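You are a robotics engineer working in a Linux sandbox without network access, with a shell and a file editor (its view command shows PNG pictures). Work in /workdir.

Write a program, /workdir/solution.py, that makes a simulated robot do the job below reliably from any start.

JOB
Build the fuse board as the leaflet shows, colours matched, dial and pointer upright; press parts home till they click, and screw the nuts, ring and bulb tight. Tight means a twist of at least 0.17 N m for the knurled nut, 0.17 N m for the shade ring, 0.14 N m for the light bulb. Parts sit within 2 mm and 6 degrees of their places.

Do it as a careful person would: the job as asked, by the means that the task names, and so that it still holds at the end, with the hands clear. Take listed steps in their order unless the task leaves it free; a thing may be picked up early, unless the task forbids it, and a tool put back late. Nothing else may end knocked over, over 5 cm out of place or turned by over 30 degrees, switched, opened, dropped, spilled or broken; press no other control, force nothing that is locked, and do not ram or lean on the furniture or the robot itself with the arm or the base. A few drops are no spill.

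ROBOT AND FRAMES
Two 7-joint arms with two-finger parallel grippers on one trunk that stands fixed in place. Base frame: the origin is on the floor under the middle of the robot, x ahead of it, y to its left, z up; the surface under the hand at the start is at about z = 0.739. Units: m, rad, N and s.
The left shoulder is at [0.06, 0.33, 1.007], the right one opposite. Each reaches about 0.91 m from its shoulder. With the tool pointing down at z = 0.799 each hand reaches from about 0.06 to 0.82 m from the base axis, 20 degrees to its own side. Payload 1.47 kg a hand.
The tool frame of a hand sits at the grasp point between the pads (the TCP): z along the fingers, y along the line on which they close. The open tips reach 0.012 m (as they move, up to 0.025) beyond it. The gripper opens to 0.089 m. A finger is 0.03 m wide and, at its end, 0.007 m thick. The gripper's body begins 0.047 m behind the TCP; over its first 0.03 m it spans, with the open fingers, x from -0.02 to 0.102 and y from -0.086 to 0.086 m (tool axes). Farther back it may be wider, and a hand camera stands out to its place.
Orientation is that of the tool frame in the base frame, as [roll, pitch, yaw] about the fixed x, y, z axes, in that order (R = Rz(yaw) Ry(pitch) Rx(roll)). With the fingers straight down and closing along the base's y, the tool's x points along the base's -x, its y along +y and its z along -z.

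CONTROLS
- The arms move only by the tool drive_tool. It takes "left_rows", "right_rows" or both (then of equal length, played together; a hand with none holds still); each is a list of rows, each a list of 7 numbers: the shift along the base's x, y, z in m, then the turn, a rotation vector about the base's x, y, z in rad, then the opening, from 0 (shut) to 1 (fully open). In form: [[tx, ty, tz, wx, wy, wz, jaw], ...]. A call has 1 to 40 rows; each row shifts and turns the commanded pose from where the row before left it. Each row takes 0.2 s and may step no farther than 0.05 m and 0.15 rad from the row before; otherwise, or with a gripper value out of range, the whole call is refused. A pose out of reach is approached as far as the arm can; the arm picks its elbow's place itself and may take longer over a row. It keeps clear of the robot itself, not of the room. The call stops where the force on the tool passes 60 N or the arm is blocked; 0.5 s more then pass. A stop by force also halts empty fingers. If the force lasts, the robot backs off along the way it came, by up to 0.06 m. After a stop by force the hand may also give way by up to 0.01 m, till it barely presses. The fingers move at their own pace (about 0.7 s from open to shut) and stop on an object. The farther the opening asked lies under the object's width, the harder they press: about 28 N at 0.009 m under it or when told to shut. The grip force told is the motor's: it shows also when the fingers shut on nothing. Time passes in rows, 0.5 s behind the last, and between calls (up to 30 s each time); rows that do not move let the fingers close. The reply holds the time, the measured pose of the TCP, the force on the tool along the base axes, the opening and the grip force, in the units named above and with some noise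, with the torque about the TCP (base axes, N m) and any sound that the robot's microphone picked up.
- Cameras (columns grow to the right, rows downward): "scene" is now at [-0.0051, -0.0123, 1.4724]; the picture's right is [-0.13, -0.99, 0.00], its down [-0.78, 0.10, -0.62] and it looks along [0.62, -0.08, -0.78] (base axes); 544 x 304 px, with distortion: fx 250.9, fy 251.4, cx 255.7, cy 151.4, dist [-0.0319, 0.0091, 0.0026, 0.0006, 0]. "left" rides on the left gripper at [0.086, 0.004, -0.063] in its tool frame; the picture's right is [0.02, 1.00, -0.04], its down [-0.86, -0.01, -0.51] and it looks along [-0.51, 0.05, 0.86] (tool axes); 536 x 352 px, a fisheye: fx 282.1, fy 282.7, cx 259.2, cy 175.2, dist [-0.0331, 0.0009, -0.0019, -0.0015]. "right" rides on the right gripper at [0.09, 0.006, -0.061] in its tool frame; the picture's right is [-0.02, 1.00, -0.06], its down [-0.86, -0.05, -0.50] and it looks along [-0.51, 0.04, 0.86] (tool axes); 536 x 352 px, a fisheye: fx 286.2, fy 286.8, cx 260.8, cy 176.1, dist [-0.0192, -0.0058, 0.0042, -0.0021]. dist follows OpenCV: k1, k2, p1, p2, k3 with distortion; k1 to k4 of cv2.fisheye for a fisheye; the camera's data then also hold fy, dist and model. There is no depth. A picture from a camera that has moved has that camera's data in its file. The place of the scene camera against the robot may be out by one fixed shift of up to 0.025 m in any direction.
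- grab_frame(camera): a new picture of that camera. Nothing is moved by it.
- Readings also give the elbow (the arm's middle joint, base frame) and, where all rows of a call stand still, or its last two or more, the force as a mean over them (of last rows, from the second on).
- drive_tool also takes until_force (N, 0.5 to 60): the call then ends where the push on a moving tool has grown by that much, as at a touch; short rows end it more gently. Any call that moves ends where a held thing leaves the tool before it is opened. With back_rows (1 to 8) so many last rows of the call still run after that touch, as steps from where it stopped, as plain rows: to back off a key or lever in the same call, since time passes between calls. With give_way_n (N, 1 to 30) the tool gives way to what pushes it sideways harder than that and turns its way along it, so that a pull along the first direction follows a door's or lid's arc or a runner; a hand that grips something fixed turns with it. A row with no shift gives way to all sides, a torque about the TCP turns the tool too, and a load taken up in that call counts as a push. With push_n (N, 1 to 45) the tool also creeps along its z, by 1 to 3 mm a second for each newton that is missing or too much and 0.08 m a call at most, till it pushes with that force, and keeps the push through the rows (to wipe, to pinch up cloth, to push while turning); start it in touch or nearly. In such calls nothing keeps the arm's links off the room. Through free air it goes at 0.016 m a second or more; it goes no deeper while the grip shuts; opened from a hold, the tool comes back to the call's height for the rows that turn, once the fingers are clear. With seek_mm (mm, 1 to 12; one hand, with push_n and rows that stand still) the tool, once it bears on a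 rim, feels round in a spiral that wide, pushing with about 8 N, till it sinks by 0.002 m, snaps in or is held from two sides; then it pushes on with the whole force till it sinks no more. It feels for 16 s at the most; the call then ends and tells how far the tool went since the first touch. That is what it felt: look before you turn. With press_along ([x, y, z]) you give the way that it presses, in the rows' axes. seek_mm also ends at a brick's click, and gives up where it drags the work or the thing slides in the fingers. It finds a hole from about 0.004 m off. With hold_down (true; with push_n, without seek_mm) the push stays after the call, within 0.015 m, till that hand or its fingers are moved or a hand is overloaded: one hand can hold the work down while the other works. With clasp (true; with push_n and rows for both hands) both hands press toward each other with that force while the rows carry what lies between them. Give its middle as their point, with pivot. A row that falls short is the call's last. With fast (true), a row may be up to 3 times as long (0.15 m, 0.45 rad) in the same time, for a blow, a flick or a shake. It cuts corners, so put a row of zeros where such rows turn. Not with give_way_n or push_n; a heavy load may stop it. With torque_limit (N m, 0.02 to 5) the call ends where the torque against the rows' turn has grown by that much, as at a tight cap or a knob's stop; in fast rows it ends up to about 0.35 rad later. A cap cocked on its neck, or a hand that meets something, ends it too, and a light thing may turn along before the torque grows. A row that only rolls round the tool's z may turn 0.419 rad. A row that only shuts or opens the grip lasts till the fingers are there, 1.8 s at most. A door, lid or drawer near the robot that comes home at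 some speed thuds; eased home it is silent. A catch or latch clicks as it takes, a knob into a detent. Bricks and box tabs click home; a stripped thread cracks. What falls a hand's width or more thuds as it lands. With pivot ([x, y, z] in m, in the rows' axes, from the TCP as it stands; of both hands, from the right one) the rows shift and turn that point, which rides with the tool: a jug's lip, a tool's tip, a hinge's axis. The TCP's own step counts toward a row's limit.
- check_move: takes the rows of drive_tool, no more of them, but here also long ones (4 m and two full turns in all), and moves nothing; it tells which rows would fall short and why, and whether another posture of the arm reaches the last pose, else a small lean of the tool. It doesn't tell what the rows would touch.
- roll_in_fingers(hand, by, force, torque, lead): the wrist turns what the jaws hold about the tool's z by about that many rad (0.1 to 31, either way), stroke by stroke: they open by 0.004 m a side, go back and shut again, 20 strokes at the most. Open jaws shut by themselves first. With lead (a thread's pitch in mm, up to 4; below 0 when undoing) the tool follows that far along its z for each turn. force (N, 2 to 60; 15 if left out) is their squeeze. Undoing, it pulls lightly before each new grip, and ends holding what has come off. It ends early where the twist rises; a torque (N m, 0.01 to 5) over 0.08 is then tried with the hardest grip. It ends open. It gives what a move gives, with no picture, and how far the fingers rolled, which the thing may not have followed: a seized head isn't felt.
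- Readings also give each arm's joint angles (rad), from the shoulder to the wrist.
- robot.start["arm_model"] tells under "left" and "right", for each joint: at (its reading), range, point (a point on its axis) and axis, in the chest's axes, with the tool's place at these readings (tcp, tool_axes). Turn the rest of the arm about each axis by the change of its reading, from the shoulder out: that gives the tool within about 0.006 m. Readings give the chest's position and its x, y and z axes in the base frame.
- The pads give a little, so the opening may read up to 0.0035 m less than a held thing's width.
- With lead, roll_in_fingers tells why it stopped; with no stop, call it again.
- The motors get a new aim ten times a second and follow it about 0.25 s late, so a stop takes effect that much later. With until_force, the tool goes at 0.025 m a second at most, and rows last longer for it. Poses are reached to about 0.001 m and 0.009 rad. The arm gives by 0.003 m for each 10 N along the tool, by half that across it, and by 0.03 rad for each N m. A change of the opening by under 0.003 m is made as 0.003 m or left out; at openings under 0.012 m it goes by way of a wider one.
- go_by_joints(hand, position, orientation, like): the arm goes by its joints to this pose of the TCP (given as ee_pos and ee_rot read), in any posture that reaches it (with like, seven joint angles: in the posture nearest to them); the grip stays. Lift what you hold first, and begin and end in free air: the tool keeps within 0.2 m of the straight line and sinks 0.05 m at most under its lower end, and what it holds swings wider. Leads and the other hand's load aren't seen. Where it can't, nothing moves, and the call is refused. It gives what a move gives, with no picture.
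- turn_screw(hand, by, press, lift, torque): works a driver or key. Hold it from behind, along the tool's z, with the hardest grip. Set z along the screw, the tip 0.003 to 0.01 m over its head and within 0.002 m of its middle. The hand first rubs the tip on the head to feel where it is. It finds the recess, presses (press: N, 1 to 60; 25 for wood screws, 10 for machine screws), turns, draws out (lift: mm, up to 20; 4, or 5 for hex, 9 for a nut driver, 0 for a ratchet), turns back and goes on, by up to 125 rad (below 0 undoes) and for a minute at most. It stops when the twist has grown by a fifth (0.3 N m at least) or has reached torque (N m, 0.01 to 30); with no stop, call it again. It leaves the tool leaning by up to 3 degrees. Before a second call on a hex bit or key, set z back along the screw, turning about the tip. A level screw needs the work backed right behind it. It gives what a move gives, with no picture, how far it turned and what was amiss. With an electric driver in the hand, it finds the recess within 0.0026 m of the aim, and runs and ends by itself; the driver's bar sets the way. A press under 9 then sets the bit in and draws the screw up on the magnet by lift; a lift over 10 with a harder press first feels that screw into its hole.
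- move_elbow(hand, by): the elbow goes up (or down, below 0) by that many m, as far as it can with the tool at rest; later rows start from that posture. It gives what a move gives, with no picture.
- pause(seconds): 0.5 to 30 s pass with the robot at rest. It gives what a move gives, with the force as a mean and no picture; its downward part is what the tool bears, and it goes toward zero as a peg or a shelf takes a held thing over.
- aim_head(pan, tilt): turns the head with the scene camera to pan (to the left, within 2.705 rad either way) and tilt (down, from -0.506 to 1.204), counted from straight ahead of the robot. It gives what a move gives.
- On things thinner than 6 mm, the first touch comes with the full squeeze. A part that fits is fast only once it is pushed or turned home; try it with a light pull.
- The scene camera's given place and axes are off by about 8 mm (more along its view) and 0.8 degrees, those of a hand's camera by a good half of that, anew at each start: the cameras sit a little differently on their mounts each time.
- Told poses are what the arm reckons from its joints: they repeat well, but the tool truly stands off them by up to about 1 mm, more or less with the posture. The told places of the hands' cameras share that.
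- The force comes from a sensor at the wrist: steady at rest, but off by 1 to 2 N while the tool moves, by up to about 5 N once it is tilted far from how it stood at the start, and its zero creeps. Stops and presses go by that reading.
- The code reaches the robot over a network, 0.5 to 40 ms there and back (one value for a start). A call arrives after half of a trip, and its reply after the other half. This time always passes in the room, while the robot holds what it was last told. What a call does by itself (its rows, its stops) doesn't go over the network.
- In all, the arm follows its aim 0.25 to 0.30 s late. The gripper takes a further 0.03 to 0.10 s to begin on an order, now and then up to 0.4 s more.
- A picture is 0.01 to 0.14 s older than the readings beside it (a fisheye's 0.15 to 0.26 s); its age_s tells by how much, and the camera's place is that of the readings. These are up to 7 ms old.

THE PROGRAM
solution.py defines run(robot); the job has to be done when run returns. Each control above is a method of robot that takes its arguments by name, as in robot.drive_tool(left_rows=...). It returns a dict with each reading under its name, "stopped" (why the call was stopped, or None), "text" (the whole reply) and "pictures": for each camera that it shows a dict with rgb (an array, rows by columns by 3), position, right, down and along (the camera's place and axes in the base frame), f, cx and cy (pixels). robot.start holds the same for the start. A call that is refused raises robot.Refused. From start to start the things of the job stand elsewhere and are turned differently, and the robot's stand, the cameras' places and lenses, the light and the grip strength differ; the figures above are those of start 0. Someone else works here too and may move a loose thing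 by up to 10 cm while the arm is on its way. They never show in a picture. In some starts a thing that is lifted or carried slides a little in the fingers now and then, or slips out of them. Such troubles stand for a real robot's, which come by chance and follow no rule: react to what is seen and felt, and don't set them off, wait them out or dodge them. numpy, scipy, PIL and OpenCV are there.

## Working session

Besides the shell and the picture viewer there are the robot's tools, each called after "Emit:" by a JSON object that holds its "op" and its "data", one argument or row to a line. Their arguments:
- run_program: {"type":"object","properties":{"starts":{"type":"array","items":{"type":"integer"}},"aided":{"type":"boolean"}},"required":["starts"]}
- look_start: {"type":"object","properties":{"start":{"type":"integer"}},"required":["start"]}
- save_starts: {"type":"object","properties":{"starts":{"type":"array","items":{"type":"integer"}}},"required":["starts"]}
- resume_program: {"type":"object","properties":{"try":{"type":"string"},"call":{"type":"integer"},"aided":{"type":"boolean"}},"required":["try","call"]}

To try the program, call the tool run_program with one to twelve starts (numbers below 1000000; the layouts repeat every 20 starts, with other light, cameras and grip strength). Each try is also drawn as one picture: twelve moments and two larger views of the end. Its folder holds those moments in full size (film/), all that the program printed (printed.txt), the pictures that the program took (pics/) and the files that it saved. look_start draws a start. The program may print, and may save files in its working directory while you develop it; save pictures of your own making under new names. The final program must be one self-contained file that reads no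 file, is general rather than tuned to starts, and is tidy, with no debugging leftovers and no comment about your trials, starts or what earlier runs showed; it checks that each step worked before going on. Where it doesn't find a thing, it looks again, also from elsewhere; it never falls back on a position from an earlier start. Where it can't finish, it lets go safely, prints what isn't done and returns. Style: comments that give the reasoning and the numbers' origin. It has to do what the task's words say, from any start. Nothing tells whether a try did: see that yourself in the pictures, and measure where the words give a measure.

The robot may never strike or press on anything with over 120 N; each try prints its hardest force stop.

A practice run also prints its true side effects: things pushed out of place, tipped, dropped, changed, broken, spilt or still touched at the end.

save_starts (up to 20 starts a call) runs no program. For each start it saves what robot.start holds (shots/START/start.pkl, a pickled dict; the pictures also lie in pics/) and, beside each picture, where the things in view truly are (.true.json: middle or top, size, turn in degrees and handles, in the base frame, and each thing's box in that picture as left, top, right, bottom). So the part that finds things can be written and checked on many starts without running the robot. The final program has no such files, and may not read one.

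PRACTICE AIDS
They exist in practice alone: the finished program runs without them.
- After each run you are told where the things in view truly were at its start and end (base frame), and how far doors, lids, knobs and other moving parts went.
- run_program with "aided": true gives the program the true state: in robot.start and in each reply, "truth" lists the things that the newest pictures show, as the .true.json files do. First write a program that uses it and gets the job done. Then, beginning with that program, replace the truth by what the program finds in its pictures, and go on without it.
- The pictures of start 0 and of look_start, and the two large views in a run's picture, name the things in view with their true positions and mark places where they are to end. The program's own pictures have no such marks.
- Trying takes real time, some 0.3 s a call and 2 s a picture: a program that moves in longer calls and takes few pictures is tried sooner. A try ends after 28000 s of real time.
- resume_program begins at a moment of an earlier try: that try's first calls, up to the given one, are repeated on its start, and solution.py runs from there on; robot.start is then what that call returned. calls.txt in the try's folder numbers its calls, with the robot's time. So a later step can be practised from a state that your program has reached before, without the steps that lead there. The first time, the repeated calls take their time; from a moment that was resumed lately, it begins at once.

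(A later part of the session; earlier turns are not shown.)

```bash
cd /workdir && wc -l src/*.py && cat src/l_job.py
```

```text
    95 src/a_head.py
   276 src/b_shapes.py
   193 src/c_view.py
    73 src/d_kin.py
   169 src/e_bench.py
   338 src/f_arm.py
   121 src/g_kinds.py
   175 src/h_find.py
   197 src/i_plan.py
   263 src/j_scene.py
   172 src/k_errand.py
   441 src/l_job.py
  2513 total


# ---------------------------------------------------------------------------------------------
# The job.

FIRM = 48               # N; push fits take up to 42
THREAD = 7 * MM         # ring and bulb stand this high before they are turned
TIGHTER = 0.06          # N m more than the job asks: three times what the wrist misreads
MOST_SETBACKS = 16      # in a row


class Job:
    def __init__(self, scene):
        self.scene, self.bench, self.ear = scene, scene.bench, scene.ear
        self.setbacks, self.faults = 0, []

    def build(self):
        scene = self.scene
        for step in STEPS:
            for _ in range(30 * len(step.places)):
                if scene.open_seats(step.name) and self.setbacks < MOST_SETBACKS:
                    try:
                        self.advance(step)
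                    except (Trouble, ValueError, cv2.error) as trouble:     # a poor picture can also break a fit
                        print(f'{step.name}: {trouble}; trying again')
                        self.setbacks += 1
                        self.free_hands()
            if scene.open_seats(step.name):
                raise Trouble(f'the {step.name} could not be fitted')
        if not self.near_home(scene.board, 0.04):
            with contextlib.suppress(Trouble):
                self.shift_board(lambda board: self.near_home(board, 0.025))
            self.mend()

    def near_home(self, board, limit):
        home = self.scene.home
        return distance(board, home) < limit and 0.1 * angle_between(board[:3, 0], home[:3, 0]) < limit

    def advance(self, step):
        """Moves one part of this step: to its seat, or to where it is better placed for that."""
        scene = self.scene
        if scene.board_lost:
            scene.find_board_again()
        self.mend()
        if self.setbacks % 5 == 4 or not scene.loose(step.name):
            scene.review(step.name)
        if not scene.loose(step.name):
            raise Trouble('it is nowhere to be seen')
        part = scene.loose(step.name)[-1]
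        say('=====', step.name)  # DEV
        if not part.seated:
            self.bring_within_reach(part)
        try:
            if part.stays:
                return self.fasten(part, self.hand_over(part.spot), self.seat_for(part))
            move, seat = self.approach(part, lambda: self.plan(part))
            if move.arm:
                self.run_errand(part, move, seat)
            else:
                self.make_room(part)
        except Gone as gone:
            self.free_hands()
            scene.look_for(gone.part, gone.place)
            raise

    def run_errand(self, part, move, seat):
        scene = self.scene
        errand = Errand(scene, part, move, max(1, self.setbacks / 4))
        errand.take()
        try:
            errand.insert(seat) if move.final else errand.set_down(move.drop)
        except Trouble:
            errand.check_hold()
            errand.set_down(move.pick)
            raise
        if move.final:
            self.fasten(part, move.arm, seat, part.kind.name == NUT and self.run_down(move.arm, part, seat))
        elif all(part.pose[2, :3] @ rest[2, :3] < 0.999 for rest in part.kind.rests):
            scene.look_for(part, part.spot)

    def seat_for(self, part):
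        """The open seat whose colour the part bears, or the one that it stays in."""
        seats = self.scene.open_seats(part.kind.name)
        if part.stays:
            return min(seats, key=lambda seat: distance(self.scene.board @ seat.pose, part.pose))
        return max(seats, key=lambda seat: part.tints.get(seat.colour, 0))

    def plan(self, part):
        scene, seat = self.scene, self.seat_for(part)
        scene.furnish(part)
        planner = Planner(scene.arms, self.bench, part.kind, 0.1 * self.setbacks * (self.setbacks > 1))
        return planner.next_move(part, planner.in_seat(seat, scene.board)), seat

    def bring_within_reach(self, part):
        """Draws the board nearer, if no hand can work at the part's seat where it stands."""
        scene, seat = self.scene, self.seat_for(part)

        def stretch(board):
            return min(np.linalg.norm(apply(board, seat.pose[:3, 3]) - at) for at in SHOULDER.values())

        scene.furnish(part)
        planner = Planner(scene.arms, self.bench, part.kind)
        if not planner.suits(planner.in_seat(seat, scene.board)):
            self.shift_board(lambda board: stretch(board) < stretch(scene.board) - 0.02)

    def approach(self, part, plan):
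        """Brings a hand over the part, and plans the move by what its camera sees from there."""
        looked = None
        for tries in range(6):
            if tries < 5:
                move, seat = plan()
            if not (arm := move.arm):
                break
            hover, joints = raised(move.pick, RISE), arm.postures(move.pick[None], RISE)[0]
            say('plan %.2f' % move.cost, arm.side, 'lean %.0f>%.0f' % tuple(angle_between(T[:3, 2], -Z) / DEG * np.sign(T[2, 0] + 1e-6) for T in (move.pick, move.drop)), 'w%.1f o%.1f' % (move.width / MM, move.opening / MM), move.final, move.drop[:3, 3], seat and seat.colour and (seat.colour, np.round(list(part.tints.values()), 1)))  # DEV
            if arm is looked and distance(arm.tool, hover) < 0.03 and np.abs(joints - arm.joints).max() < 0.6:
                arm.move(hover, gap=move.opening)
                break
            arm.other.park()
            arm.open()
            arm.travel(joints)
            if not self.scene.confirm(part, arm.look()):
                raise Gone('it was not where it had been', part)
            looked = arm
        return move, seat

    def make_room(self, part):
        """Where no grip suits a part: first a closer look, then it or what is next to it is moved away."""
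        scene = self.scene
        for jitter in (0.1, 1.0):
            if not scene.confirm(part, scene.overlook(part.spot, 0.2, jitter)):
                raise Gone('it was not where it had been', part)
        if self.plan(part)[0].arm:
            return
        gap = scene.beyond_board(part.spot)
        near = [(np.linalg.norm(other.spot - part.spot) - other.kind.shape.radius, other)
                for other in scene.parts if other is not part and other.kind.pinches]
        near = [thing for span, thing in sorted(near + [(gap, None)], key=lambda n: n[0]) if 0 < span < 0.13]
        if gap < 0 or not near or self.setbacks % 4 == 3:
            self.sweep(part)
        elif other := near[self.setbacks % len(near)]:
            self.set_aside(other)
        else:
            self.shift_board(lambda board: scene.beyond_board(apply(scene.board @ inverse(board), part.spot)) > gap + 0.025)
        raise Trouble('no grip suited it')

    def sweep(self, part):
        """Pushes a part out into the open with the shut fingertips."""
        bench, level = self.bench, part.ground - self.bench.top
        self.scene.furnish(part)
        outline = apply(part.pose, part.kind.shape.outer) - part.spot
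        core, height = part.spot + 0.5 * outline * (1, 1, 0) + 3 * MM * Z, 0.3 * outline[:, 2].max()
        room = cv2.distanceTransform((bench.maps[0] < level + 3 * MM).astype('u1'), cv2.DIST_L2, 5) * CELL
        room = room.clip(None, 0.05) * (bench.maps[0] > level - 3 * MM)      # not off the panel's edge
        holes = [apply(self.scene.board, seat.pose[:3, 3]) for seat in self.scene.seats if seat.step.home < 0]
        tools, shifts, costs = [], [], []
        for spin in SPINS:
            path = np.multiply.outer(np.arange(1, 11) * 0.01, way := spin[:3, 0])
            free = bench.headroom(core + path[:, None], 0).min(1) > 0
            for hole in holes:
                free &= np.linalg.norm((part.spot + path - hole)[:, :2], axis=1) > 0.045
            worth = (room[tuple(bench.cells(part.spot + path).T)] - 0.05 * path @ way) * np.cumprod(free)
            # The shut fingers push with their edges, 15 mm from the middle, or with their backs.
            for quarter, lean in itertools.product(range(4), np.arange(-2, 3) * 15 * DEG):
                start = part.spot + ((outline @ way).min() - (0.019, 0.014)[quarter % 2]) * way
                tools.append(pose(start + (height + 0.015 * abs(lean)) * Z) @ spin
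                             @ tool_down(quarter * np.pi / 2, lean) @ pose(-fingertip(0) * Z))
                shifts.append(path[worth.argmax()])
                hand = bench.hand_room(np.array([nudged(tools[-1], k * shifts[-1]) for k in (0, 0.3, 0.6, 1)]), 0)
                costs.append(abs(lean) - 100 * worth.max() - 200 * min(0, hand.min()) + CHANCE.random())
        self.scene.furnish()
        arm, tool = self.hover_over(np.array(tools), np.array(costs), RISE, 0, self.hand_over(part.spot))
        shift = shifts[np.abs(tools - tool).sum((1, 2)).argmin()]
        say('SWEEP', shift / MM, 'lean %.0f' % (angle_between(tool[:3, 2], -Z) / DEG))  # DEV
        arm.feel_to(tool, 0.03)
        arm.drive(2 * MM * Z * bool(arm.stopped))
        arm.drive(shift, step=0.004, until_force=TOUCH)
        arm.drive(-4 * MM * unit(shift))
        raise Gone('it had to be pushed into the open', part, part.spot + shift)

    def set_aside(self, part):
        def plan():
            self.scene.furnish()
            planner = Planner(self.scene.arms, self.bench, part.kind)
            aside = planner.on_bench(part.kind.resting(part.pose))
            self.scene.furnish(part)
            return planner.take(part, aside), None

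        if (move := self.approach(part, plan)[0]).arm:
            self.run_errand(part, move, None)

    def shift_board(self, suits):
        """Slides the board to the nearest free place that suits, held by its studs or by the block on them."""
        scene, bench, mm = self.scene, self.bench, self.scene.scale * MM
        bench.furnish(scene.things()[1:], scene.things()[:1])
        area = np.mgrid[-170:171:10, -115:116:10, 0:1].reshape(3, -1).T * mm
        changes = sorted(itertools.product(np.mgrid[-8:9, -8:9, 0:1].reshape(3, -1).T * 0.01, np.arange(-2, 3) * 7 * DEG),
                         key=lambda change: np.linalg.norm(change[0]) + 0.06 * abs(change[1]))
        free = [nudged(scene.board, shift, yaw * Z) for shift, yaw in changes
                if all(bench.headroom(apply(nudged(scene.board, k * shift, k * yaw * Z), area), 0).min() > -MM
                       for k in (1, 0.5))]
        goal = next(filter(suits, free), None)
        scene.furnish()
        handle = Part(scene.kinds[BLOCK if any(seat.step.name == BLOCK for seat in scene.done) else STUDS], {},
                      scene.board @ pose(np.array([*NEUTRAL_AT, PANEL_TOP]) * mm))
        stage = Stage(handle.pose[None], handle.ground)
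        move = Planner(scene.arms, bench, handle.kind).moves(stage, stage)[0]
        if goal is None or not (arm := move.arm):
            raise Trouble('the board is awkwardly placed and cannot be moved')
        say('SHIFT BOARD', (goal - scene.board)[:2, 3], turn_of(goal @ inverse(scene.board))[2] / DEG)  # DEV
        grasp = inverse(scene.board) @ move.pick
        arm.other.park()
        arm.open()
        arm.travel(arm.postures(move.pick[None], RISE)[0])
        self.watch_board(arm)
        arm.move(raised(scene.board @ grasp, RISE), gap=move.opening)
        if arm.feel_to(scene.board @ grasp) < 3 * MM:
            arm.drive(gap=0)
            arm.move(goal @ grasp, step=0.004, rows=8, until_force=20)
            moved = arm.tool @ inverse(grasp)
            scene.move_board(nudged(scene.board, (moved - scene.board)[:3, 3] * (1, 1, 0),
                                    turn_of(moved @ inverse(scene.board)) * Z))
            arm.drive(gap=move.opening)
        arm.rise_to(move.pick[2, 3] + RISE)
        self.watch_board(arm)

    def hand_over(self, point):
        """Brings a hand to where its camera sees this point, and tells which."""
        side = self.scene.overlook(point, 0.24).side
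        return next(arm for arm in self.scene.arms if arm.side == side)

    def watch_board(self, arm):
        arm.open()
        view = arm.look()
        if not self.scene.follow_board(view):
            self.scene.find_board_again()
        self.scene.furnish()
        return view

    def free_hands(self):
        """Lifts and opens the hands; what one still holds is first lowered till it rests."""
        for arm in self.scene.arms:
            if arm.jaw == 0 and arm.gap > 5 * MM:
                arm.feel_to(raised(arm.tool, self.bench.top - arm.tool[2, 3]))
                arm.drive(gap=arm.gap + SLACK / 2)
            arm.rise_to(min(arm.tool[2, 3] + RISE, self.bench.top + 0.16))
            arm.open()

    def hover_over(self, tools, costs, rise, gap, arm, crosswise=0):
        """Brings a hand, this one if it can, over the cheapest of these poses. Tells which hand and pose.

        crosswise weighs that the fingers close across the arm, the way in which it gives most.
        """
        costs = np.where(self.bench.hand_room(raised(tools, 0.03), gap) > 0, costs, np.inf)
        for arm in (arm, arm.other):
            joints = arm.postures(tools, rise)
            totals = np.nan_to_num(costs + 0.3 * np.abs(joints - arm.joints).max(1), nan=np.inf, posinf=np.inf)
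            totals += crosswise * np.abs(tools[:, :3, 1] @ unit(tools[0, :3, 3] - SHOULDER[arm.side]))
            totals += 3 * (joints[:, 6] * JOINT_SIGN[arm.side][6] > 2.2)        # no room left for a twist
            if totals[best := totals.argmin()] < np.inf:
                arm.other.park()
                if np.abs(joints[best] - arm.joints).max() > 0.4:
                    arm.travel(joints[best])
                arm.reach(raised(tools[best], rise), gap=gap)
                return arm, tools[best]
        raise Trouble('its seat is out of reach')

    def fasten(self, part, arm, seat, tight=False):
        """Drives a part home that sits in its seat. tight: it has already borne its twist."""
        step, ear = seat.step, self.ear
        for attempt in range(4):
            view = self.stand_back(arm, part)
            arm, top = self.hover_over_top(arm, seat)
            proud = self.feel_top(arm, part, seat, top)
            touch = proud  # DEV
            if step.clicks and ear.clicks < 1 and -3 * MM < proud < seat.entry:
                if part.kind.symmetry == ONE_WAY:
                    self.check_heading(part, view)
                arm.press(FIRM, lambda: ear.clicks >= 1 or arm.tool[2, 3] < top[2, 3] - 3 * MM)
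                proud = self.feel_top(arm, part, seat, top)
            say('PRESS', step.name, 'lean %.0f touch %.1f end %.1f' % (angle_between(top[:3, 2], -Z) / DEG, touch / MM, proud / MM), ear.clicks - step.clicks)  # DEV
            arm.rise_to(top[2, 3] + seat.entry + 0.04)
            # A click is surer than a height, which the arm knows to about 1.5 mm.
            if (tight or not step.pitch) and ear.clicks >= step.clicks and abs(proud) < (2.5, 6)[step.clicks] * MM:
                break
            if proud < -3 * MM:
                raise Gone('it is not in its seat', part)
            if attempt == 3 or proud > (seat.let_go or seat.entry + 2 * MM):
                # Lifted from their threads, ring and bulb would tear the holder out.
                part.stays = step.let_go > 0 and proud < THREAD - 2 * MM
                raise Trouble('it did not go home')
            if step.pitch:
                arm, tight = self.screw(arm, part, seat, attempt)
        self.scene.tick_off(part, seat)
        self.setbacks = 0
        say('fastened', step.name, seat.colour)  # DEV

    def stand_back(self, arm, part):
        """Lifts the hand off a seated part, and sees where the board is by now."""
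        arm.rise_to(min(arm.tool[2, 3] + RISE, apply(part.pose, part.kind.shape.outer)[:, 2].max() + 0.06))
        view = self.watch_board(arm)
        say('seated', check(view, part.kind, part.pose))  # DEV
        self.mend()
        return view

    def mend(self):
        """Presses home again what was heard to pop out, trying the parts nearest to where that was."""
        scene, ear = self.scene, self.ear
        if ear.clicks >= 0:
            return
        suspects = sorted((seat for seat in scene.done if seat.step.clicks),
                          key=lambda seat: distance(scene.board @ seat.pose, ear.popped_at))
        for seat in suspects[:1 + self.setbacks][:4]:
            arm = self.hand_over(apply(scene.board, seat.pose[:3, 3]))
            self.watch_board(arm)
            say('MEND', seat.step.name)  # DEV
            with contextlib.suppress(Trouble):
                arm, top = (self.straddle_ring if seat.step.name == HOLDER else self.hover_over_top)(arm, seat)
                arm.feel_to(raised(top, -4 * MM))
                if self.setbacks % 2:
                    arm.drive(gap=0)        # steadies the fingers, though the ring then takes some of the push
                arm.press(FIRM, lambda: ear.clicks >= 0 or arm.tool[2, 3] < top[2, 3] - 3 * MM)
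                arm.drive(gap=arm.gap + 2 * SLACK * (arm.gap > 5 * MM))
                arm.rise_to(top[2, 3] + 0.11)
                self.watch_board(arm)
            if ear.clicks >= 0:
                return
        if self.setbacks < 6:
            raise Trouble('a fitted part has come loose')
        ear.clicks = 0
        self.faults.append(f'the {suspects[0].step.name} may have come loose')

    def straddle_ring(self, arm, seat):
        """Brings the fingertips over the holder's flange, on either side of the ring that hides the rest of it.

        Tells the hand, and its pose when it touches the flange. It leans far over, to pass the bulb.
        """
        scene, width = self.scene, self.scene.kinds[RING].pinches[0].width
        flange = raised(scene.board @ seat.pose, 18 * scene.scale * MM)
        tools = np.array([flange @ spin @ tool_down(0, lean * DEG) @ pose((0.014, 0, -fingertip(width)))
                          for lean in (56, 64) for spin in SPINS])
        rooms = self.bench.hand_room(raised(tools, 4 * MM), width + 2 * SLACK)
        costs = np.where(rooms > 0, CHANCE.random(len(tools)), np.inf)
        arm, tool = self.hover_over(tools, costs, 0.11, width + 2 * SLACK, arm, 3)
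        arm.feel_to(raised(tool, 7 * MM))
        arm.drive(gap=width + MM)
        return arm, tool

    def check_heading(self, part, view):
        T = fit(part.kind.shape, part.pose, [view], UPRIGHT, others=self.scene.things(part))
        say('heading %.1f' % (turn_of(T @ inverse(self.scene.board))[2] / DEG))  # DEV
        # The job allows 6 degrees, and the picture tells it to about one.
        if angle_between(T[:3, 1], self.scene.board[:3, 1]) > min(5, 3.5 + self.setbacks / 5) * DEG:
            part.pose, part.stays = T, False
            raise Trouble('it sits askew')

    def hover_over_top(self, arm, seat):
        """Brings fingertips over a seated part. Tells the hand, and its pose when it touches the part at home."""
        home = self.scene.board @ seat.pose
        # Open fingers splay under a push; they only serve to feel for the ring round the holder's neck.
        gap, spins, rolls, tools, costs = 1.9 * seat.rim * (seat.step.name == RING), SPINS, [0], [], []
        leans = np.arange(-4, 5) * 8 * DEG
        if seat.step.name == BASE:
            spins, rolls = SPINS[::12], leans       # the fingers' ends have to bridge its slot
        for spin, lean, roll in itertools.product(spins, leans, rolls):
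            # Leaning fingers touch with the lowest edge of their ends.
            edge = (-0.014 * np.sign(lean), 0.0065 * np.sign(roll), fingertip(gap))
            tools.append(home @ spin @ pose((-seat.rim * np.sign(lean), 0, seat.top))
                         @ tool_down(0, lean) @ turn(roll * X) @ inverse(pose(edge)))
            costs.append(4 * abs(lean) + 3 * abs(roll))
        return self.hover_over(np.array(tools), np.array(costs), seat.entry + 0.04, gap, arm)

    def feel_top(self, arm, part, seat, top):
        """Tells, and takes into its pose, how far a seated part stands proud."""
        known = (part.pose - self.scene.board @ seat.pose)[2, 3]
        proud = arm.feel_to(raised(top, -4 * MM), known + 0.008) - 4 * MM
        part.rest_at(raised(part.pose, max(0, proud) - known), part.ground)
        return proud

    def screw(self, arm, part, seat, attempt):
        """Comes down round a seated part and screws it home. Tells the hand, and whether the part is tight.

        A rolling wrist wanders by a millimetre, which levers the holder out of its clips; they bear
        0.5 N m. So ring and bulb are run down by light strokes, and only gripped for the last twist.
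        """
        scene, home, width = self.scene, self.scene.board @ seat.pose, part.kind.pinches[0].width
        leans, tools, costs = np.arange(-3, 4) * 8 * DEG * (part.kind.name != NUT), [], []
        for spin, lean in itertools.product(SPINS, leans):
            # The pads meet the part 8 mm from their tips, which stay clear of what is below.
            height = max(seat.floor + 0.01 + 0.015 * abs(lean), seat.top - 0.022)
            tools.append(home @ spin @ pose(height * Z) @ tool_down(0, lean) @ pose((0.008 - fingertip(width)) * Z))
            costs.append(4 * abs(lean))
        scene.furnish(part)
        rooms = [self.bench.hand_room(np.array([nudged(T, side * STROKE * cross(Z, T[:3, 1])) for T in tools]),
                                      width + SLACK) for side in (-0.5, 0.5)]
        costs = costs - 500 * np.min(rooms, 0).clip(None, 0)
        scene.furnish()
        arm, tool = self.hover_over(np.array(tools), costs, 0.05, width + SLACK, arm, 6)
        if arm.feel_to(tool) > 3 * MM:
            return arm, False
        if part.kind.name == NUT:
            return arm, self.run_down(arm, part, seat)
        strokes = (part.pose - home)[2, 3] / (seat.step.pitch * MM) * np.pi * width / STROKE
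        arm.stroke(int(np.clip(strokes - 3, 1, 10)), 1.0 + 0.6 * attempt)
        return arm, arm.twist(seat.step.twist + TIGHTER, width, home[:3, 3])

    def run_down(self, arm, part, seat):
        """Rolls the nut between the upright fingers down its stud. Tells whether it is tight."""
        width, twist = part.kind.pinches[0].width, seat.step.twist + TIGHTER
        height = part.pose[2, 3] + seat.floor + 2 * MM + fingertip(width)
        if arm.feel_to(raised(arm.tool, height - arm.tool[2, 3])) > 3 * MM:
            return False
        for _ in range(5):
            start = arm.tool[2, 3]
            arm.call('roll_in_fingers', hand=arm.side, by=31, torque=twist, lead=seat.step.pitch)
            say('SCREW went %.1f' % ((start - arm.tool[2, 3]) / MM), arm.stopped)  # DEV
            sank = arm.tool[2, 3] < start - MM
            if arm.stopped or not sank:
                arm.drive(spin=arm.winding(1.0) * Z, gap=width + SLACK)
                if arm.twist(twist, width, arm.tool[:3, 3]):
                    return True
            if not sank:
                break
        return False


def run(robot):
    scene = Scene(robot)
    job = Job(scene)
    try:
        scene.explore(robot.start)
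        job.build()
    except Trouble as trouble:
        job.faults.append(str(trouble))
    for finish in (job.free_hands, *(arm.park for arm in scene.arms)):
        with contextlib.suppress(Trouble):
            finish()
    if scene.seats:
        job.faults.append('still to be fitted: ' + ', '.join(seat.step.name for seat in scene.seats))
    print('Not done: ' + '; '.join(job.faults) if job.faults else 'The fuse board is built.')
    SCENE.append(scene)  # DEV
```

```bash
cd /workdir && cat src/i_plan.py
```

```text
# ---------------------------------------------------------------------------------------------
# The leaflet's steps, and how to bring a part to its seat.

# In the drawings' millimetres. places: on the panel. home: height of the part's underside over the
# panel. entry: how far above home it meets the rim or the pegs. floor: how far above its underside
# the fingers must keep. top: its height. rim: how far from its middle a hollow part has its wall.
# A screwed part has a pitch, and the twist (N m) that the job asks. Ring and bulb are let go some
# way above home: met by a stiff hand, their thread jerks the holder out of its clips.
Step = collections.namedtuple('Step', 'name places home entry floor top rim clicks pitch twist let_go',
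                              defaults=(0, True, 0, 0, 0))
STEPS = (Step(BUSH, BUSHES_AT, -11.5, 11.5, 11.5, 21.4),
         Step(LAMP, [(x, LAMP_Y) for x in WAYS], -21, 21, 21, 38.8),
         Step(KNOB, [KNOB_AT], 0, 11.5, 0, 22),
         Step(METER, [METER_AT], -20, 20, 20, 33.2),
         Step(BASE, [(x, FUSE_Y) for x in WAYS], 0, 10, 0, 28.2, rim=13),
         Step(CARRIER, [(x, FUSE_Y) for x in WAYS], 12.2, 16, 16, 40),
         Step(BLOCK, [NEUTRAL_AT], 0, 29, 0, 18, clicks=False),
         Step(LINK, [NEUTRAL_AT], 18, 11, 0, 11.8, clicks=False),
         Step(NUT, STUDS_AT, 20.6, 8.4, 9, 17.7, clicks=False, pitch=1.75, twist=0.17),
         Step(HOLDER, [HOLDER_AT], -9, 9, 9, 47, rim=14.5),
         Step(RING, [HOLDER_AT], 9, 29, 1, 17.3, rim=19, clicks=False, pitch=3, twist=0.17, let_go=12),
         Step(BULB, [HOLDER_AT], 19, 19, 19, 71.6, clicks=False, pitch=3.6, twist=0.14, let_go=12))

RISE = 0.08                 # the tool comes down from, and leaves to, this height
SPINS = hinge(2, np.arange(24) * 15 * DEG)

# The arm takes the part at the tool pose pick, with this opening, and lets it go at drop. held is
# the part's pose in the tool's frame; final tells whether it goes to its seat.
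Move = collections.namedtuple('Move', 'cost arm pick drop held width opening final')
NO_MOVE = Move(np.inf, *[None] * 7)


class Part:
    def __init__(self, kind, tints, T):
        self.kind, self.tints = kind, tints
        self.rest_at(T)

    def rest_at(self, T, ground=None):
        """With a ground, the part sits in a seat without being fast; else it lies on a flat."""
        self.pose, self.seated = T, ground is not None
        self.stays = self.seated        # else it is to be taken up
        self.ground = ground if self.seated else apply(T, self.kind.shape.outer)[:, 2].min()

    @property
    def spot(self):
        return np.r_[apply(self.pose, self.kind.shape.middle)[:2], self.ground]


class Stage:
    """Poses of a part that differ only in place and heading, and what each costs from there on.

    The fingers keep above ground, and open by slack. The tool leans by max_lean at most, at
    lean_cost for each rad^2, and by max_roll sideways. A part that is brought here may be let go
    from as high as fall. The camera had best be near the focus.
    """

    def __init__(self, poses, ground, costs=0.0, max_lean=62 * DEG, lean_cost=0.8, max_roll=15 * DEG,
                 slack=SLACK, fall=0.0, focus=None):
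        self.poses, self.ground, self.costs = poses, ground, costs + np.zeros(len(poses))
        self.max_lean, self.lean_cost, self.max_roll = max_lean, lean_cost, max_roll
        self.slack, self.fall, self.focus = slack, fall, focus


class Planner:
    """Works back from the seat: upright on the bench, before that on its side, before that as it lies.

    A part is set down on the way if it has to be turned up, handed to the other arm or held anew.
    Costs count in such extra moves; jitter blurs them, so that a retry goes another way.
    """

    def __init__(self, arms, bench, kind, jitter=0.0):
        self.arms, self.bench, self.kind = arms, bench, kind
        self.twins = SPINS if kind.symmetry == ROUND or kind.name == METER else SPINS[::24 // kind.symmetry]
        self.whim = jitter * np.random.default_rng(int(100 * jitter)).normal(size=(3, 4)) * (0.2, 0.2, 0.2, 1)

    def grips(self, pinch, start, end):
        """For each lean, the best grip that suits both stages, its cost, and the fall that it needs."""
        good, costs = np.ones(len(pinch.tools), bool), pinch.costs
        points = np.vstack([finger_points(pinch.width + SLACK), BODY_POINTS])
        margins = np.where(np.arange(-len(points), 0) < -len(BODY_POINTS), 1.8 * MM, 14 * MM)
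        for stage, allowed in ((start, 0), (end, end.fall)):
            up, falls = stage.poses[0][2] @ pinch.tools, np.zeros(len(good))
            lean = np.arccos(-up[:, 2].clip(-1, 1))
            good &= (lean < stage.max_lean) & (np.abs(up[:, 1]) < np.sin(stage.max_roll))
            falls[good] = (stage.ground + margins - up[good, :3] @ points.T - up[good, 3:]).max(1).clip(0)
            good &= falls <= allowed
            costs = costs + stage.lean_cost * lean ** 2 + 2 * np.abs(up[:, 1]) + 200 * falls
        order = np.flatnonzero(good)[np.argsort(costs[good])]
        chosen = order[np.unique(pinch.leans[order], return_index=True)[1]]
        return pinch.tools[chosen], costs[chosen], falls[chosen]

    def efforts(self, arm, stage, grips, width, falls=0.0):
        """What it costs the arm to have each grip (rows) on each of the stage's poses (columns)."""
        tools = stage.poses @ grips[:, None]
        tools[..., 2, 3] += np.reshape(falls, (-1, 1))
        tools = tools.reshape(-1, 4, 4)
        costs, opening = np.tile(stage.costs, len(grips)), min(FULL_GAP, width + stage.slack)
        flange = tools[:, :3, 3] - WRIST_TO_TCP[2] * tools[:, :3, 2]
        free = np.isfinite(costs) & (np.linalg.norm(flange - SHOULDER[arm.side], axis=1) < 0.725)
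        free[free] = self.bench.hand_room(tools[free], opening) > 0.5 * MM
        tools, costs[~free] = tools[free], np.inf
        joints = arm.postures(tools, RISE)
        # Better a roomy place, a bent elbow, a wrist bent forwards, and a short way.
        costs[free] += (0.25 * (self.bench.hand_room(tools, opening, 1) < 0)
                        + 2 * (1.1 - joints[:, 3]).clip(0) ** 2 + (np.abs(joints[:, 6]) - 2.5).clip(0)
                        + 0.5 * (0.6 - joints[:, 5]).clip(0, 0.6) + 0.7 * (joints[:, 5] < 0)
                        + 0.04 * np.abs(joints - arm.joints).max(1) + np.abs((tools[:, :3] * self.whim).sum((1, 2))))
        if stage.focus is not None:
            costs[free] += 1.5 * np.linalg.norm(((tools @ arm.camera)[:, :3, 3] - stage.focus)[:, :2], axis=1)
        return np.nan_to_num(costs, nan=np.inf, posinf=np.inf).reshape(len(grips), -1)

    def moves(self, start, end, paired=False):
        """The cheapest move from each of one stage's poses to the next stage; if paired, to the same number."""
        best = [NO_MOVE] * len(start.poses)
        for pinch in self.kind.pinches:
            grips, costs, falls = self.grips(pinch, start, end)
            for arm in self.arms if len(grips) and pinch.width < FULL_GAP - 4 * MM else ():
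                taking = self.efforts(arm, start, grips, pinch.width) + costs[:, None]
                usable = np.flatnonzero(np.isfinite(taking).any(1))
                usable = usable[np.argsort(taking[usable].min(1))[:16]]
                if not len(usable):
                    continue
                leaving = self.efforts(arm, end, grips[usable], pinch.width, falls[usable])
                ends = np.arange(len(start.poses))[None] % len(end.poses) if paired else leaving.argmin(1)[:, None]
                totals = taking[usable] + np.take_along_axis(leaving, ends, 1)
                for i, k in enumerate(totals.argmin(0)):
                    if totals[k, i] < best[i].cost:
                        grip, goal = grips[usable[k]], end.poses[np.broadcast_to(ends, totals.shape)[k, i]]
                        best[i] = Move(totals[k, i], arm, start.poses[i] @ grip, raised(goal @ grip, falls[usable[k]]),
                                       inverse(grip), pinch.width, min(FULL_GAP, pinch.width + start.slack),
                                       end.focus is not None)
        return best

    def on_bench(self, rest, **limits):
        spots = np.array([pose(at) for at in self.bench.free_spots(self.kind.shape.radius)])
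        spins = SPINS if self.kind.name == METER else SPINS[::2]
        return Stage((spots[:, None] @ spins @ rest).reshape(-1, 4, 4), self.bench.top, **limits)

    def take(self, part, end, best=NO_MOVE):
        """The cheapest move of the part to a stage, if it beats the best so far."""
        poses = pose(part.spot) @ SPINS @ pose(-part.spot) @ part.pose
        period = 24 // len(self.twins) if abs(part.pose[2, 2]) > 0.98 else 24
        askew = np.abs((np.arange(24) + period // 2) % period - period // 2) * 15
        square = np.where(askew == 0, 0, np.inf)
        starts = [Stage(poses, part.ground, square), Stage(poses, part.ground, square + 0.7, slack=SLACK / 2)]
        if end.focus is None and not part.seated:
            # Wide open fingers can also take a part askew: it turns as they close. That extends the reach.
            starts.append(Stage(poses, part.ground, np.where(askew <= 45, 1 + askew / 30, np.inf), slack=0.055))
        for start in starts:
            if best.cost > start.costs.min() + end.costs.min():
                best = min(best, *self.moves(start, end, self.dial_matters(end)), key=lambda move: move.cost)
        return best

    def dial_matters(self, end):
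        """The voltmeter can be taken from any side, but has to arrive with its dial upright."""
        return self.kind.name == METER and end.focus is not None

    def in_seat(self, seat, board):
        # Nuts are turned as they are held. The bulb can't stand on the bench, so it is set into
        # the holder with the tool leaning.
        leaning = {BULB: (85 * DEG, 0.3), NUT: (3 * DEG, 0)}.get(self.kind.name, (35 * DEG, 4))
        home = board @ seat.pose
        return Stage(home @ self.twins, home[2, 3] + seat.floor, 0, *leaning, slack=SLACK / 2, focus=board[:3, 3])

    def suits(self, stage):
        return any(move.arm for move in self.moves(stage, stage))

    def next_move(self, part, stage):
        kind, upright = self.kind, part.pose[2, 2] > 0.98
        best = self.take(part, stage) if not part.seated and (upright or kind.name == BULB) else NO_MOVE
        rests = kind.rests[1:2] if kind.name == BULB else kind.rests[:1] if upright else kind.rests[:2]
        if not upright and all(part.pose[2, :3] @ rest[2, :3] < 0.99 for rest in rests):
            rests = rests + [kind.resting(part.pose)]
        for rest in rests:
            if best.cost < stage.costs.min() + (1.5 if upright else 2.2):
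                break
            later, stage = stage, self.on_bench(rest, fall=0.007)
            stage.costs = 1 + np.array([move.cost for move in self.moves(stage, later, self.dial_matters(later))])
            best = self.take(part, stage, best)
        if not (best.arm or upright):
            return self.topple(part)
        if best.arm and kind.name == METER and upright:
            return best._replace(held=inverse(best.pick) @ part.pose)
        return best

    def topple(self, part):
        """What can't be turned up neatly is tilted that way as far as the hand can, and let go low."""
        axis = unit(cross(part.pose[:3, 2] + 0.05 * part.pose[:3, 0], Z))
        if self.kind.symmetry == HALF_TURN:
            axis = part.pose[:3, 1] * np.copysign(1, axis @ part.pose[:3, 1])
        for angle in (100, 80, 55):
            rest = self.kind.resting(turn(axis * angle * DEG) @ part.pose)
            if (move := self.take(part, self.on_bench(rest, max_roll=58 * DEG, fall=0.025))).arm:
                break
        return move
```

```bash
cd /workdir && cat src/f_arm.py
```

```text
# ---------------------------------------------------------------------------------------------
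# Moving one arm.

TOUCH = 4       # N; the force reads up to 2 N off while the tool moves
SLACK = 0.012   # the open fingers stand so much wider than the part
STROKE = 0.022  # what a 30 mm pad has to spare


def raised(T, height):
    return pose(height * Z) @ T


def tool_down(yaw, lean=0.0):
    """The tool pointing down with its camera towards yaw, its fingers leaning to that side."""
    return turn(yaw * Z) @ turn(np.pi * X) @ turn(lean * Y)


class Ear:
    """A part snaps as it goes home, and pops if it comes out again."""

    def __init__(self):
        self.clicks = 0         # beyond those of the finished parts; below 0, one of them is loose
        self.popped_at = None

    def hear(self, reply, tool):
        heard = ' '.join(line for line in reply['text'].splitlines() if line.startswith('heard'))
        self.clicks += heard.count('snap') - heard.count('pop')
        if 'pop' in heard:
            self.popped_at = tool


class Arm:
    def __init__(self, robot, side, bench, ear):
        self.robot, self.side, self.bench, self.ear, self.other = robot, side, bench, ear, None
        # The left elbow has to lean away from the wall.
        self.swivels = (0.3, 0.7, 1.1) if side == 'left' else (0.0,)
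        self.jaw, self.camera_error = 1.0, np.eye(4)
        self.read(robot.start)
        self.parked = self.joints
        self.camera = inverse(self.tool) @ self.view(robot.start).told

    def read(self, reply):
        def value(name):
            return np.array(reply[f'{self.side}_{name}'])

        self.tool = pose(value('ee_pos'), Rotation.from_euler('xyz', value('ee_rot')).as_matrix())
        self.joints, self.gap = value('joint angles'), value('finger_gap')
        self.force, self.torque, self.stopped = value('ft_force'), value('torque'), reply.get('stopped')

    def ask(self, control, **arguments):
        try:
            reply = getattr(self.robot, control)(**arguments)
        except self.robot.Refused as refusal:
            say('REFUSED', self.side, arguments, self.joints)  # DEV
            raise Trouble(f'{control} was refused ({refusal})') from None
        self.ear.hear(reply, self.tool)
        return reply

    def call(self, control, **arguments):
        reply = self.ask(control, **arguments)
        self.read(reply)
        log_call(self, reply, control, arguments)  # DEV

    def view(self, reply):
        return View(reply['pictures'][self.side], self.side, self.tool, self.gap, self.camera_error)

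    def look(self):
        # A picture is up to 0.26 s old, so the arm has to stand first.
        self.drive()
        reply = self.ask('grab_frame', camera=self.side)
        log_picture(self, reply)  # DEV
        return self.view(reply)

    def drive(self, shift=(0, 0, 0), spin=(0, 0, 0), gap=None, step=0.03, rows=1, **options):
        """A straight move in equal rows."""
        if gap is not None:
            self.jaw = float(np.clip(gap / FULL_GAP, 0, 1))
        rows = int(max(rows, np.ceil(np.linalg.norm(shift) / step), np.ceil(np.linalg.norm(spin) / 0.1)))
        rows = min(rows, 40)
        row = [*map(float, np.r_[shift, spin] / rows), self.jaw]
        self.call('drive_tool', **{self.side + '_rows': [row] * rows}, **options)

    def open(self):
        if self.jaw < 1:
            self.drive(gap=FULL_GAP)

    def move(self, goal, **options):
        self.drive(goal[:3, 3] - self.tool[:3, 3], turn_of(goal @ inverse(self.tool)), **options)

    def reach(self, goal, **options):
        """Moves to a pose, and takes out the millimetre by which a move falls short."""
        for _ in range(3):
            self.move(goal, **options)
            if self.stopped or distance(self.tool, goal) < 0.3 * MM:
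                break
        if self.stopped or distance(self.tool, goal) > 3 * MM:
            raise Trouble('the hand was held up')

    def feel_to(self, goal, slowly=0.008):
        """Goes down to a pose, the last stretch slowly; a touch ends it. Tells the way left."""
        for short, step in ((slowly, 0.005), (0, 0.002)):
            if self.tool[2, 3] > goal[2, 3] + short + 0.3 * MM:
                self.move(raised(goal, short), step=step, until_force=TOUCH)
                if self.stopped:
                    break
        return self.tool[2, 3] - goal[2, 3]

    def rise_to(self, height):
        for _ in range(2):
            if self.tool[2, 3] < height - 3 * MM:
                self.drive((height - self.tool[2, 3]) * Z, step=0.02)

    def press(self, force, enough, seek=False):
        """From a touch, bears down with a growing force till enough() holds; then eases off.

        The arm gives by 0.5 mm for each newton, and outwards by half of that. So each step aims
        towards the shoulder, and yields to the side force, which would else shove the board away.
        With seek, the tool then slides round in a widening spiral, to find a hole close by.
        """
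        zero, aim = self.force, self.tool[:3, 3].copy()
        slant = 0.45 * unit((SHOULDER[self.side] - aim) * (1, 1, 0)) - Z

        def shifts():
            for _ in range(20):
                load = self.force - zero
                if load[2] > force - 1:
                    break
                # The robot gives up a move that lags its aim by 4 cm, so far out the rest is one shove.
                if np.linalg.norm(lag := aim - self.tool[:3, 3]) > 0.03:
                    yield lag * min(0.8, force / max(1, load[2]) - 1)
                    break
                yield (min(6, 0.6 * (force - load[2]) + 0.5) * slant + 0.5 * load * (1, 1, 0)) * MM
            if seek:
                spiral = np.tile(circle(6), (3, 1)) * np.linspace(1.3, 4, 18)[:, None] * MM
                yield from np.diff(spiral, axis=0, prepend=0, append=0)

        for shift in shifts():
            aim += shift
            self.drive(shift, rows=1 + (np.linalg.norm(shift) < 0.008))
            if self.stopped or enough():
                break
        for _ in range(8):
            load = self.force - zero
            if load[2] < 2 and np.linalg.norm(load) < 4:
                break
            self.drive((-0.55 * max(0, load[2]) * slant + 0.4 * load * (1, 1, 0)) * MM, step=0.01)

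    def stroke(self, count, force):
        """Turns the round part between the open fingers clockwise, each pad stroking it in turn.

        It takes count strokes and a few more, till they drag. It ends centred on the part, as felt.
        """
        self.drive(rows=4)
        zero, middle = self.force, self.tool
        across, sides = middle[:3, 1], {1: SLACK / 2, -1: -SLACK / 2}
        along = cross(Z, across)

        def go(side, aside):
            self.move(nudged(middle, side * STROKE / 2 * along + aside * across), step=0.004)

        go(-1, 0)
        for number in range(count + 6):
            side = (-1) ** number
            go(-side, sides[side] - side * 2 * MM)
            # The arm only follows in steps of a millimetre.
            for _ in range(8):
                if side * (zero - self.force) @ across > force:
                    break
                self.drive(side * 1.05 * MM * across)
            else:
                break
            self.drive(side * STROKE * along, step=0.004)
            sides[side] = (self.tool - middle)[:3, 3] @ across
            say('stroke', number, 'at %.1f N %.1f drag %.1f' % (sides[side] / MM, side * (zero - self.force) @ across, side * (zero - self.force) @ along))  # DEV
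            drag = side * (zero - self.force) @ along
            self.drive(-side * 4 * MM * across)
            if (number >= count and drag > force + 1) or self.ear.clicks < 0:
                break
        centre = nudged(middle, np.mean(list(sides.values())) * across)
        for _ in range(8):
            self.move(centre)
            if abs((self.tool - centre)[:3, 3] @ across) < 0.2 * MM:
                break

    def winding(self, wanted):
        """How far the wrist has to roll back to have this much left to turn clockwise.

        Driven past its stop, it would swing the elbow out instead and drag the work along.
        """
        return max(0, self.joints[6] * JOINT_SIGN[self.side][6] + wanted - JOINT_HIGH[6])

    def twist(self, torque, width, axis):
        """Grips the part between the fingers gently and turns it on by degrees. Tells whether it bore the twist."""
        self.drive(gap=width + 4 * MM, rows=4)
        zero, twists = self.torque[2], [0.0]
        self.drive(gap=width + 0.3 * MM)
        self.drive(gap=0)
        # A single reading is 0.02 N m off at times, so it takes two in a row.
        while len(twists) < (60 if max(twists) > 0.06 else 12) and min(twists[-2:]) < torque:
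            if self.ear.clicks < 0 or self.winding(0.05):
                break
            angle = 0.03 if twists[-1] < 0.6 * torque else 0.012 if twists[-1] < torque + 0.05 else 0
            self.drive(spin=-angle * Z, pivot=((axis - self.tool[:3, 3]) * (1, 1, 0)).tolist())
            twists.append(self.torque[2] - zero)
        self.drive(gap=width + SLACK)
        say('twists', np.round(twists[1:], 2))  # DEV
        return min(twists[-2:]) >= torque

    def postures(self, tools, rise=0.0):
        """Joint angles for each pose raised by rise, from where the arm can go straight down to it.

        They are NaN where there are none that keep the links clear. The other arm counts as parked.
        """
        joints = np.full((len(tools), 7), np.nan)
        for bend, swivel in itertools.product((1, -1), self.swivels):
            wanted, below = np.flatnonzero(np.isnan(joints[:, 0])), None
            for height in sorted({0, rise}):
                found = joint_angles(self.side, raised(tools[wanted], height), swivel, bend)
                # With a nearly straight wrist, a short move of the tool would whirl the forearm.
                good = np.abs(found[:, 5]) > 0.2
                if below is not None:
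                    good &= np.abs(found - below).max(1) < 0.7
                good[good] = self.bench.arm_room(self, found[good], self.other.parked) > 0
                wanted, below = wanted[good], found[good]
            joints[wanted] = below
        return joints

    def rooms(self, joints, load):
        """What the links, the gripper and the load have to spare on their way, for each posture."""
        tools, bench = link_frames(self.side, joints)[2], self.bench
        points = carried(tools, np.vstack([finger_points(self.gap)[:20], *load]))
        return (bench.arm_room(self, joints, self.other.joints), bench.hand_room(tools, self.gap, 1) - 0.012,
                bench.headroom(points, 1).min(1) - 0.012,
                points[..., 2].min(1) - bench.top - 0.06)       # a part may have been moved unseen

    def way_is_clear(self, start, end, load):
        joints = np.linspace(start, end, 3 + int(np.abs(end - start).max() / 0.06))
        tools = link_frames(self.side, joints)[2]
        # An end that is already tight may be left, or reached, without coming any closer.
        free = all(room.min() > min(0, room[0], room[-1]) - 2 * MM for room in self.rooms(joints, load))
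        path = tools[:, :3, 3]
        line = np.linspace(path[0], path[-1], 20)
        astray = np.linalg.norm(path[:, None] - line, axis=2).min(1).max()
        return free and astray < 0.18 and path[:, 2].min() > line[:, 2].min() - 0.04

    def routes(self, joints, load):
        """Clear ways to a posture, as lists of way points: the fewest and the lowest first."""
        start, goal = self.joints, link_frames(self.side, joints)[2][0]
        if self.way_is_clear(start, joints, load):
            yield []
        halfway = link_frames(self.side, (start + joints) / 2)[2][0]
        ready = pose(SHOULDER[self.side] * (1, 0.5, 1) + (0.36, 0, 0.03))
        tools = [nudged(T, lift * Z + back * unit(SHOULDER[self.side] - T[:3, 3]))
                 for lift, back in ((0.03, 0), (0.06, 0), (0.1, 0.02), (0.17, 0.08))
                 for T in (halfway, self.tool, goal)]
        ways = self.postures(np.array(tools + [ready @ tool_down(yaw) for yaw in (0, -1.6, 1.6)]))
        ways = np.vstack([(start + joints) / 2, ways[~np.isnan(ways[:, 0])]])
        # Close to the wall the elbow needs a detour too; postures picked by chance provide it.
        for count in (0, 150, 600):
            tries = np.vstack([ways, np.linspace(start, joints, count) + CHANCE.normal(0, 0.4, (count, 7))])
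            tries = tries[within_limits(tries * JOINT_SIGN[self.side]) & (np.min(self.rooms(tries, load), 0) > 0)]
            detours = np.linalg.norm(tries - start, axis=1) + np.linalg.norm(tries - joints, axis=1)
            tries = tries[np.argsort(link_frames(self.side, tries)[2][:, 2, 3] + 0.05 * detours)]
            firsts = [q for q in tries if self.way_is_clear(start, q, load)]
            yield from ([q] for q in firsts if self.way_is_clear(q, joints, load))
            lasts = [q for q in tries if self.way_is_clear(q, joints, load)]
            pairs = sorted(itertools.product(firsts, lasts), key=lambda pair: np.linalg.norm(pair[0] - pair[1]))
            yield from (pair for pair in pairs[:300] if self.way_is_clear(*pair, load))

    def swing_to(self, joints):
        """Goes straight by the joints. What the robot refuses as a whole, it mostly takes in short pieces."""
        def accepted(q):
            T = link_frames(self.side, q)[2][0]
            try:
                self.call('go_by_joints', hand=self.side, position=T[:3, 3].tolist(), like=q.tolist(),
                          orientation=Rotation.from_matrix(T[:3, :3]).as_euler('xyz').tolist())
            except Trouble:
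                return False
            if self.stopped:
                raise Trouble('the way was cut short')
            return True

        if not accepted(joints):
            pieces = np.linspace(self.joints, joints, 2 + int(np.abs(joints - self.joints).max() / 0.35))[1:]
            if not [accepted(q) for q in pieces][-1] and np.abs(joints - self.joints).max() < 0.45:
                self.reach(link_frames(self.side, joints)[2][0], until_force=3 * TOUCH)
        if np.abs(joints - self.joints).max() >= 0.45:
            raise Trouble('the arm did not get there')

    def travel(self, joints, load=()):
        """Goes to a posture on a clear way. load: points of a held part, in the tool's frame."""
        start = self.joints
        for stops in itertools.islice(self.routes(joints, load), 3):
            with contextlib.suppress(Trouble):
                for q in [*stops, joints]:
                    self.swing_to(q)
                    if len(load) and self.gap < 5 * MM:
                        break
                else:
                    return
            if self.joints is not start:
                raise Trouble('the way was cut short')
        raise Trouble('there is no clear way')

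    def go_to_best(self, tools, costs):
        """Goes to the cheapest of these poses that it can, counting the joints' way as a cost."""
        joints = self.postures(tools)
        costs = costs + 0.04 * np.abs(joints - self.joints).max(1)
        costs[np.isnan(costs) | (self.bench.hand_room(tools, FULL_GAP, 1) < 0.02)] = np.inf
        for i in np.argsort(costs)[:min(6, np.isfinite(costs).sum())]:
            with contextlib.suppress(Trouble):
                return self.travel(joints[i])
        raise Trouble('no pose within reach')

    def park(self):
        """Draws the hand back before its own shoulder, out of the other's way."""
        side = np.sign(SHOULDER[self.side][1])
        places = [(0.3, side * y, 1.08) for y in (0.48, 0.42, 0.36, 0.3, 0.24)]
        if np.linalg.norm(self.tool[:3, 3] - places, axis=1).min() > 0.01:
            self.go_to_best(np.array([pose(at) @ tool_down(0) for at in places]), np.arange(5.0))
        self.parked = self.joints

    def look_at(self, point, span, jitter=0.0):
        """A picture of a point, from as steeply above and as near to span away as the arm can."""
        tools, costs = [], []
        outward = np.arctan2(*(point - SHOULDER[self.side])[1::-1])
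        for slant, yaw in [(0, 0), *itertools.product((0.2, 0.4, 0.6, 0.8), (-0.5, 0, 0.5))]:
            sight = pose(point) @ tool_down(outward + yaw, slant)
            for roll, farther in itertools.product(np.arange(-3, 5) * np.pi / 4, (0, 0.04, 0.08, 0.13)):
                # The picture's up is the tool's x.
                tools.append(sight @ pose(-(span + farther) * Z) @ turn((roll + np.pi / 2) * Z))
                costs.append(slant ** 2 + 3 * farther + 0.02 * abs(roll))
        stale = [distance(T, self.tool @ self.camera) < 0.06 for T in tools]
        self.go_to_best(np.array(tools) @ inverse(self.camera), costs + jitter * (CHANCE.random(len(costs)) + stale))
        self.open()
        return self.look()
```

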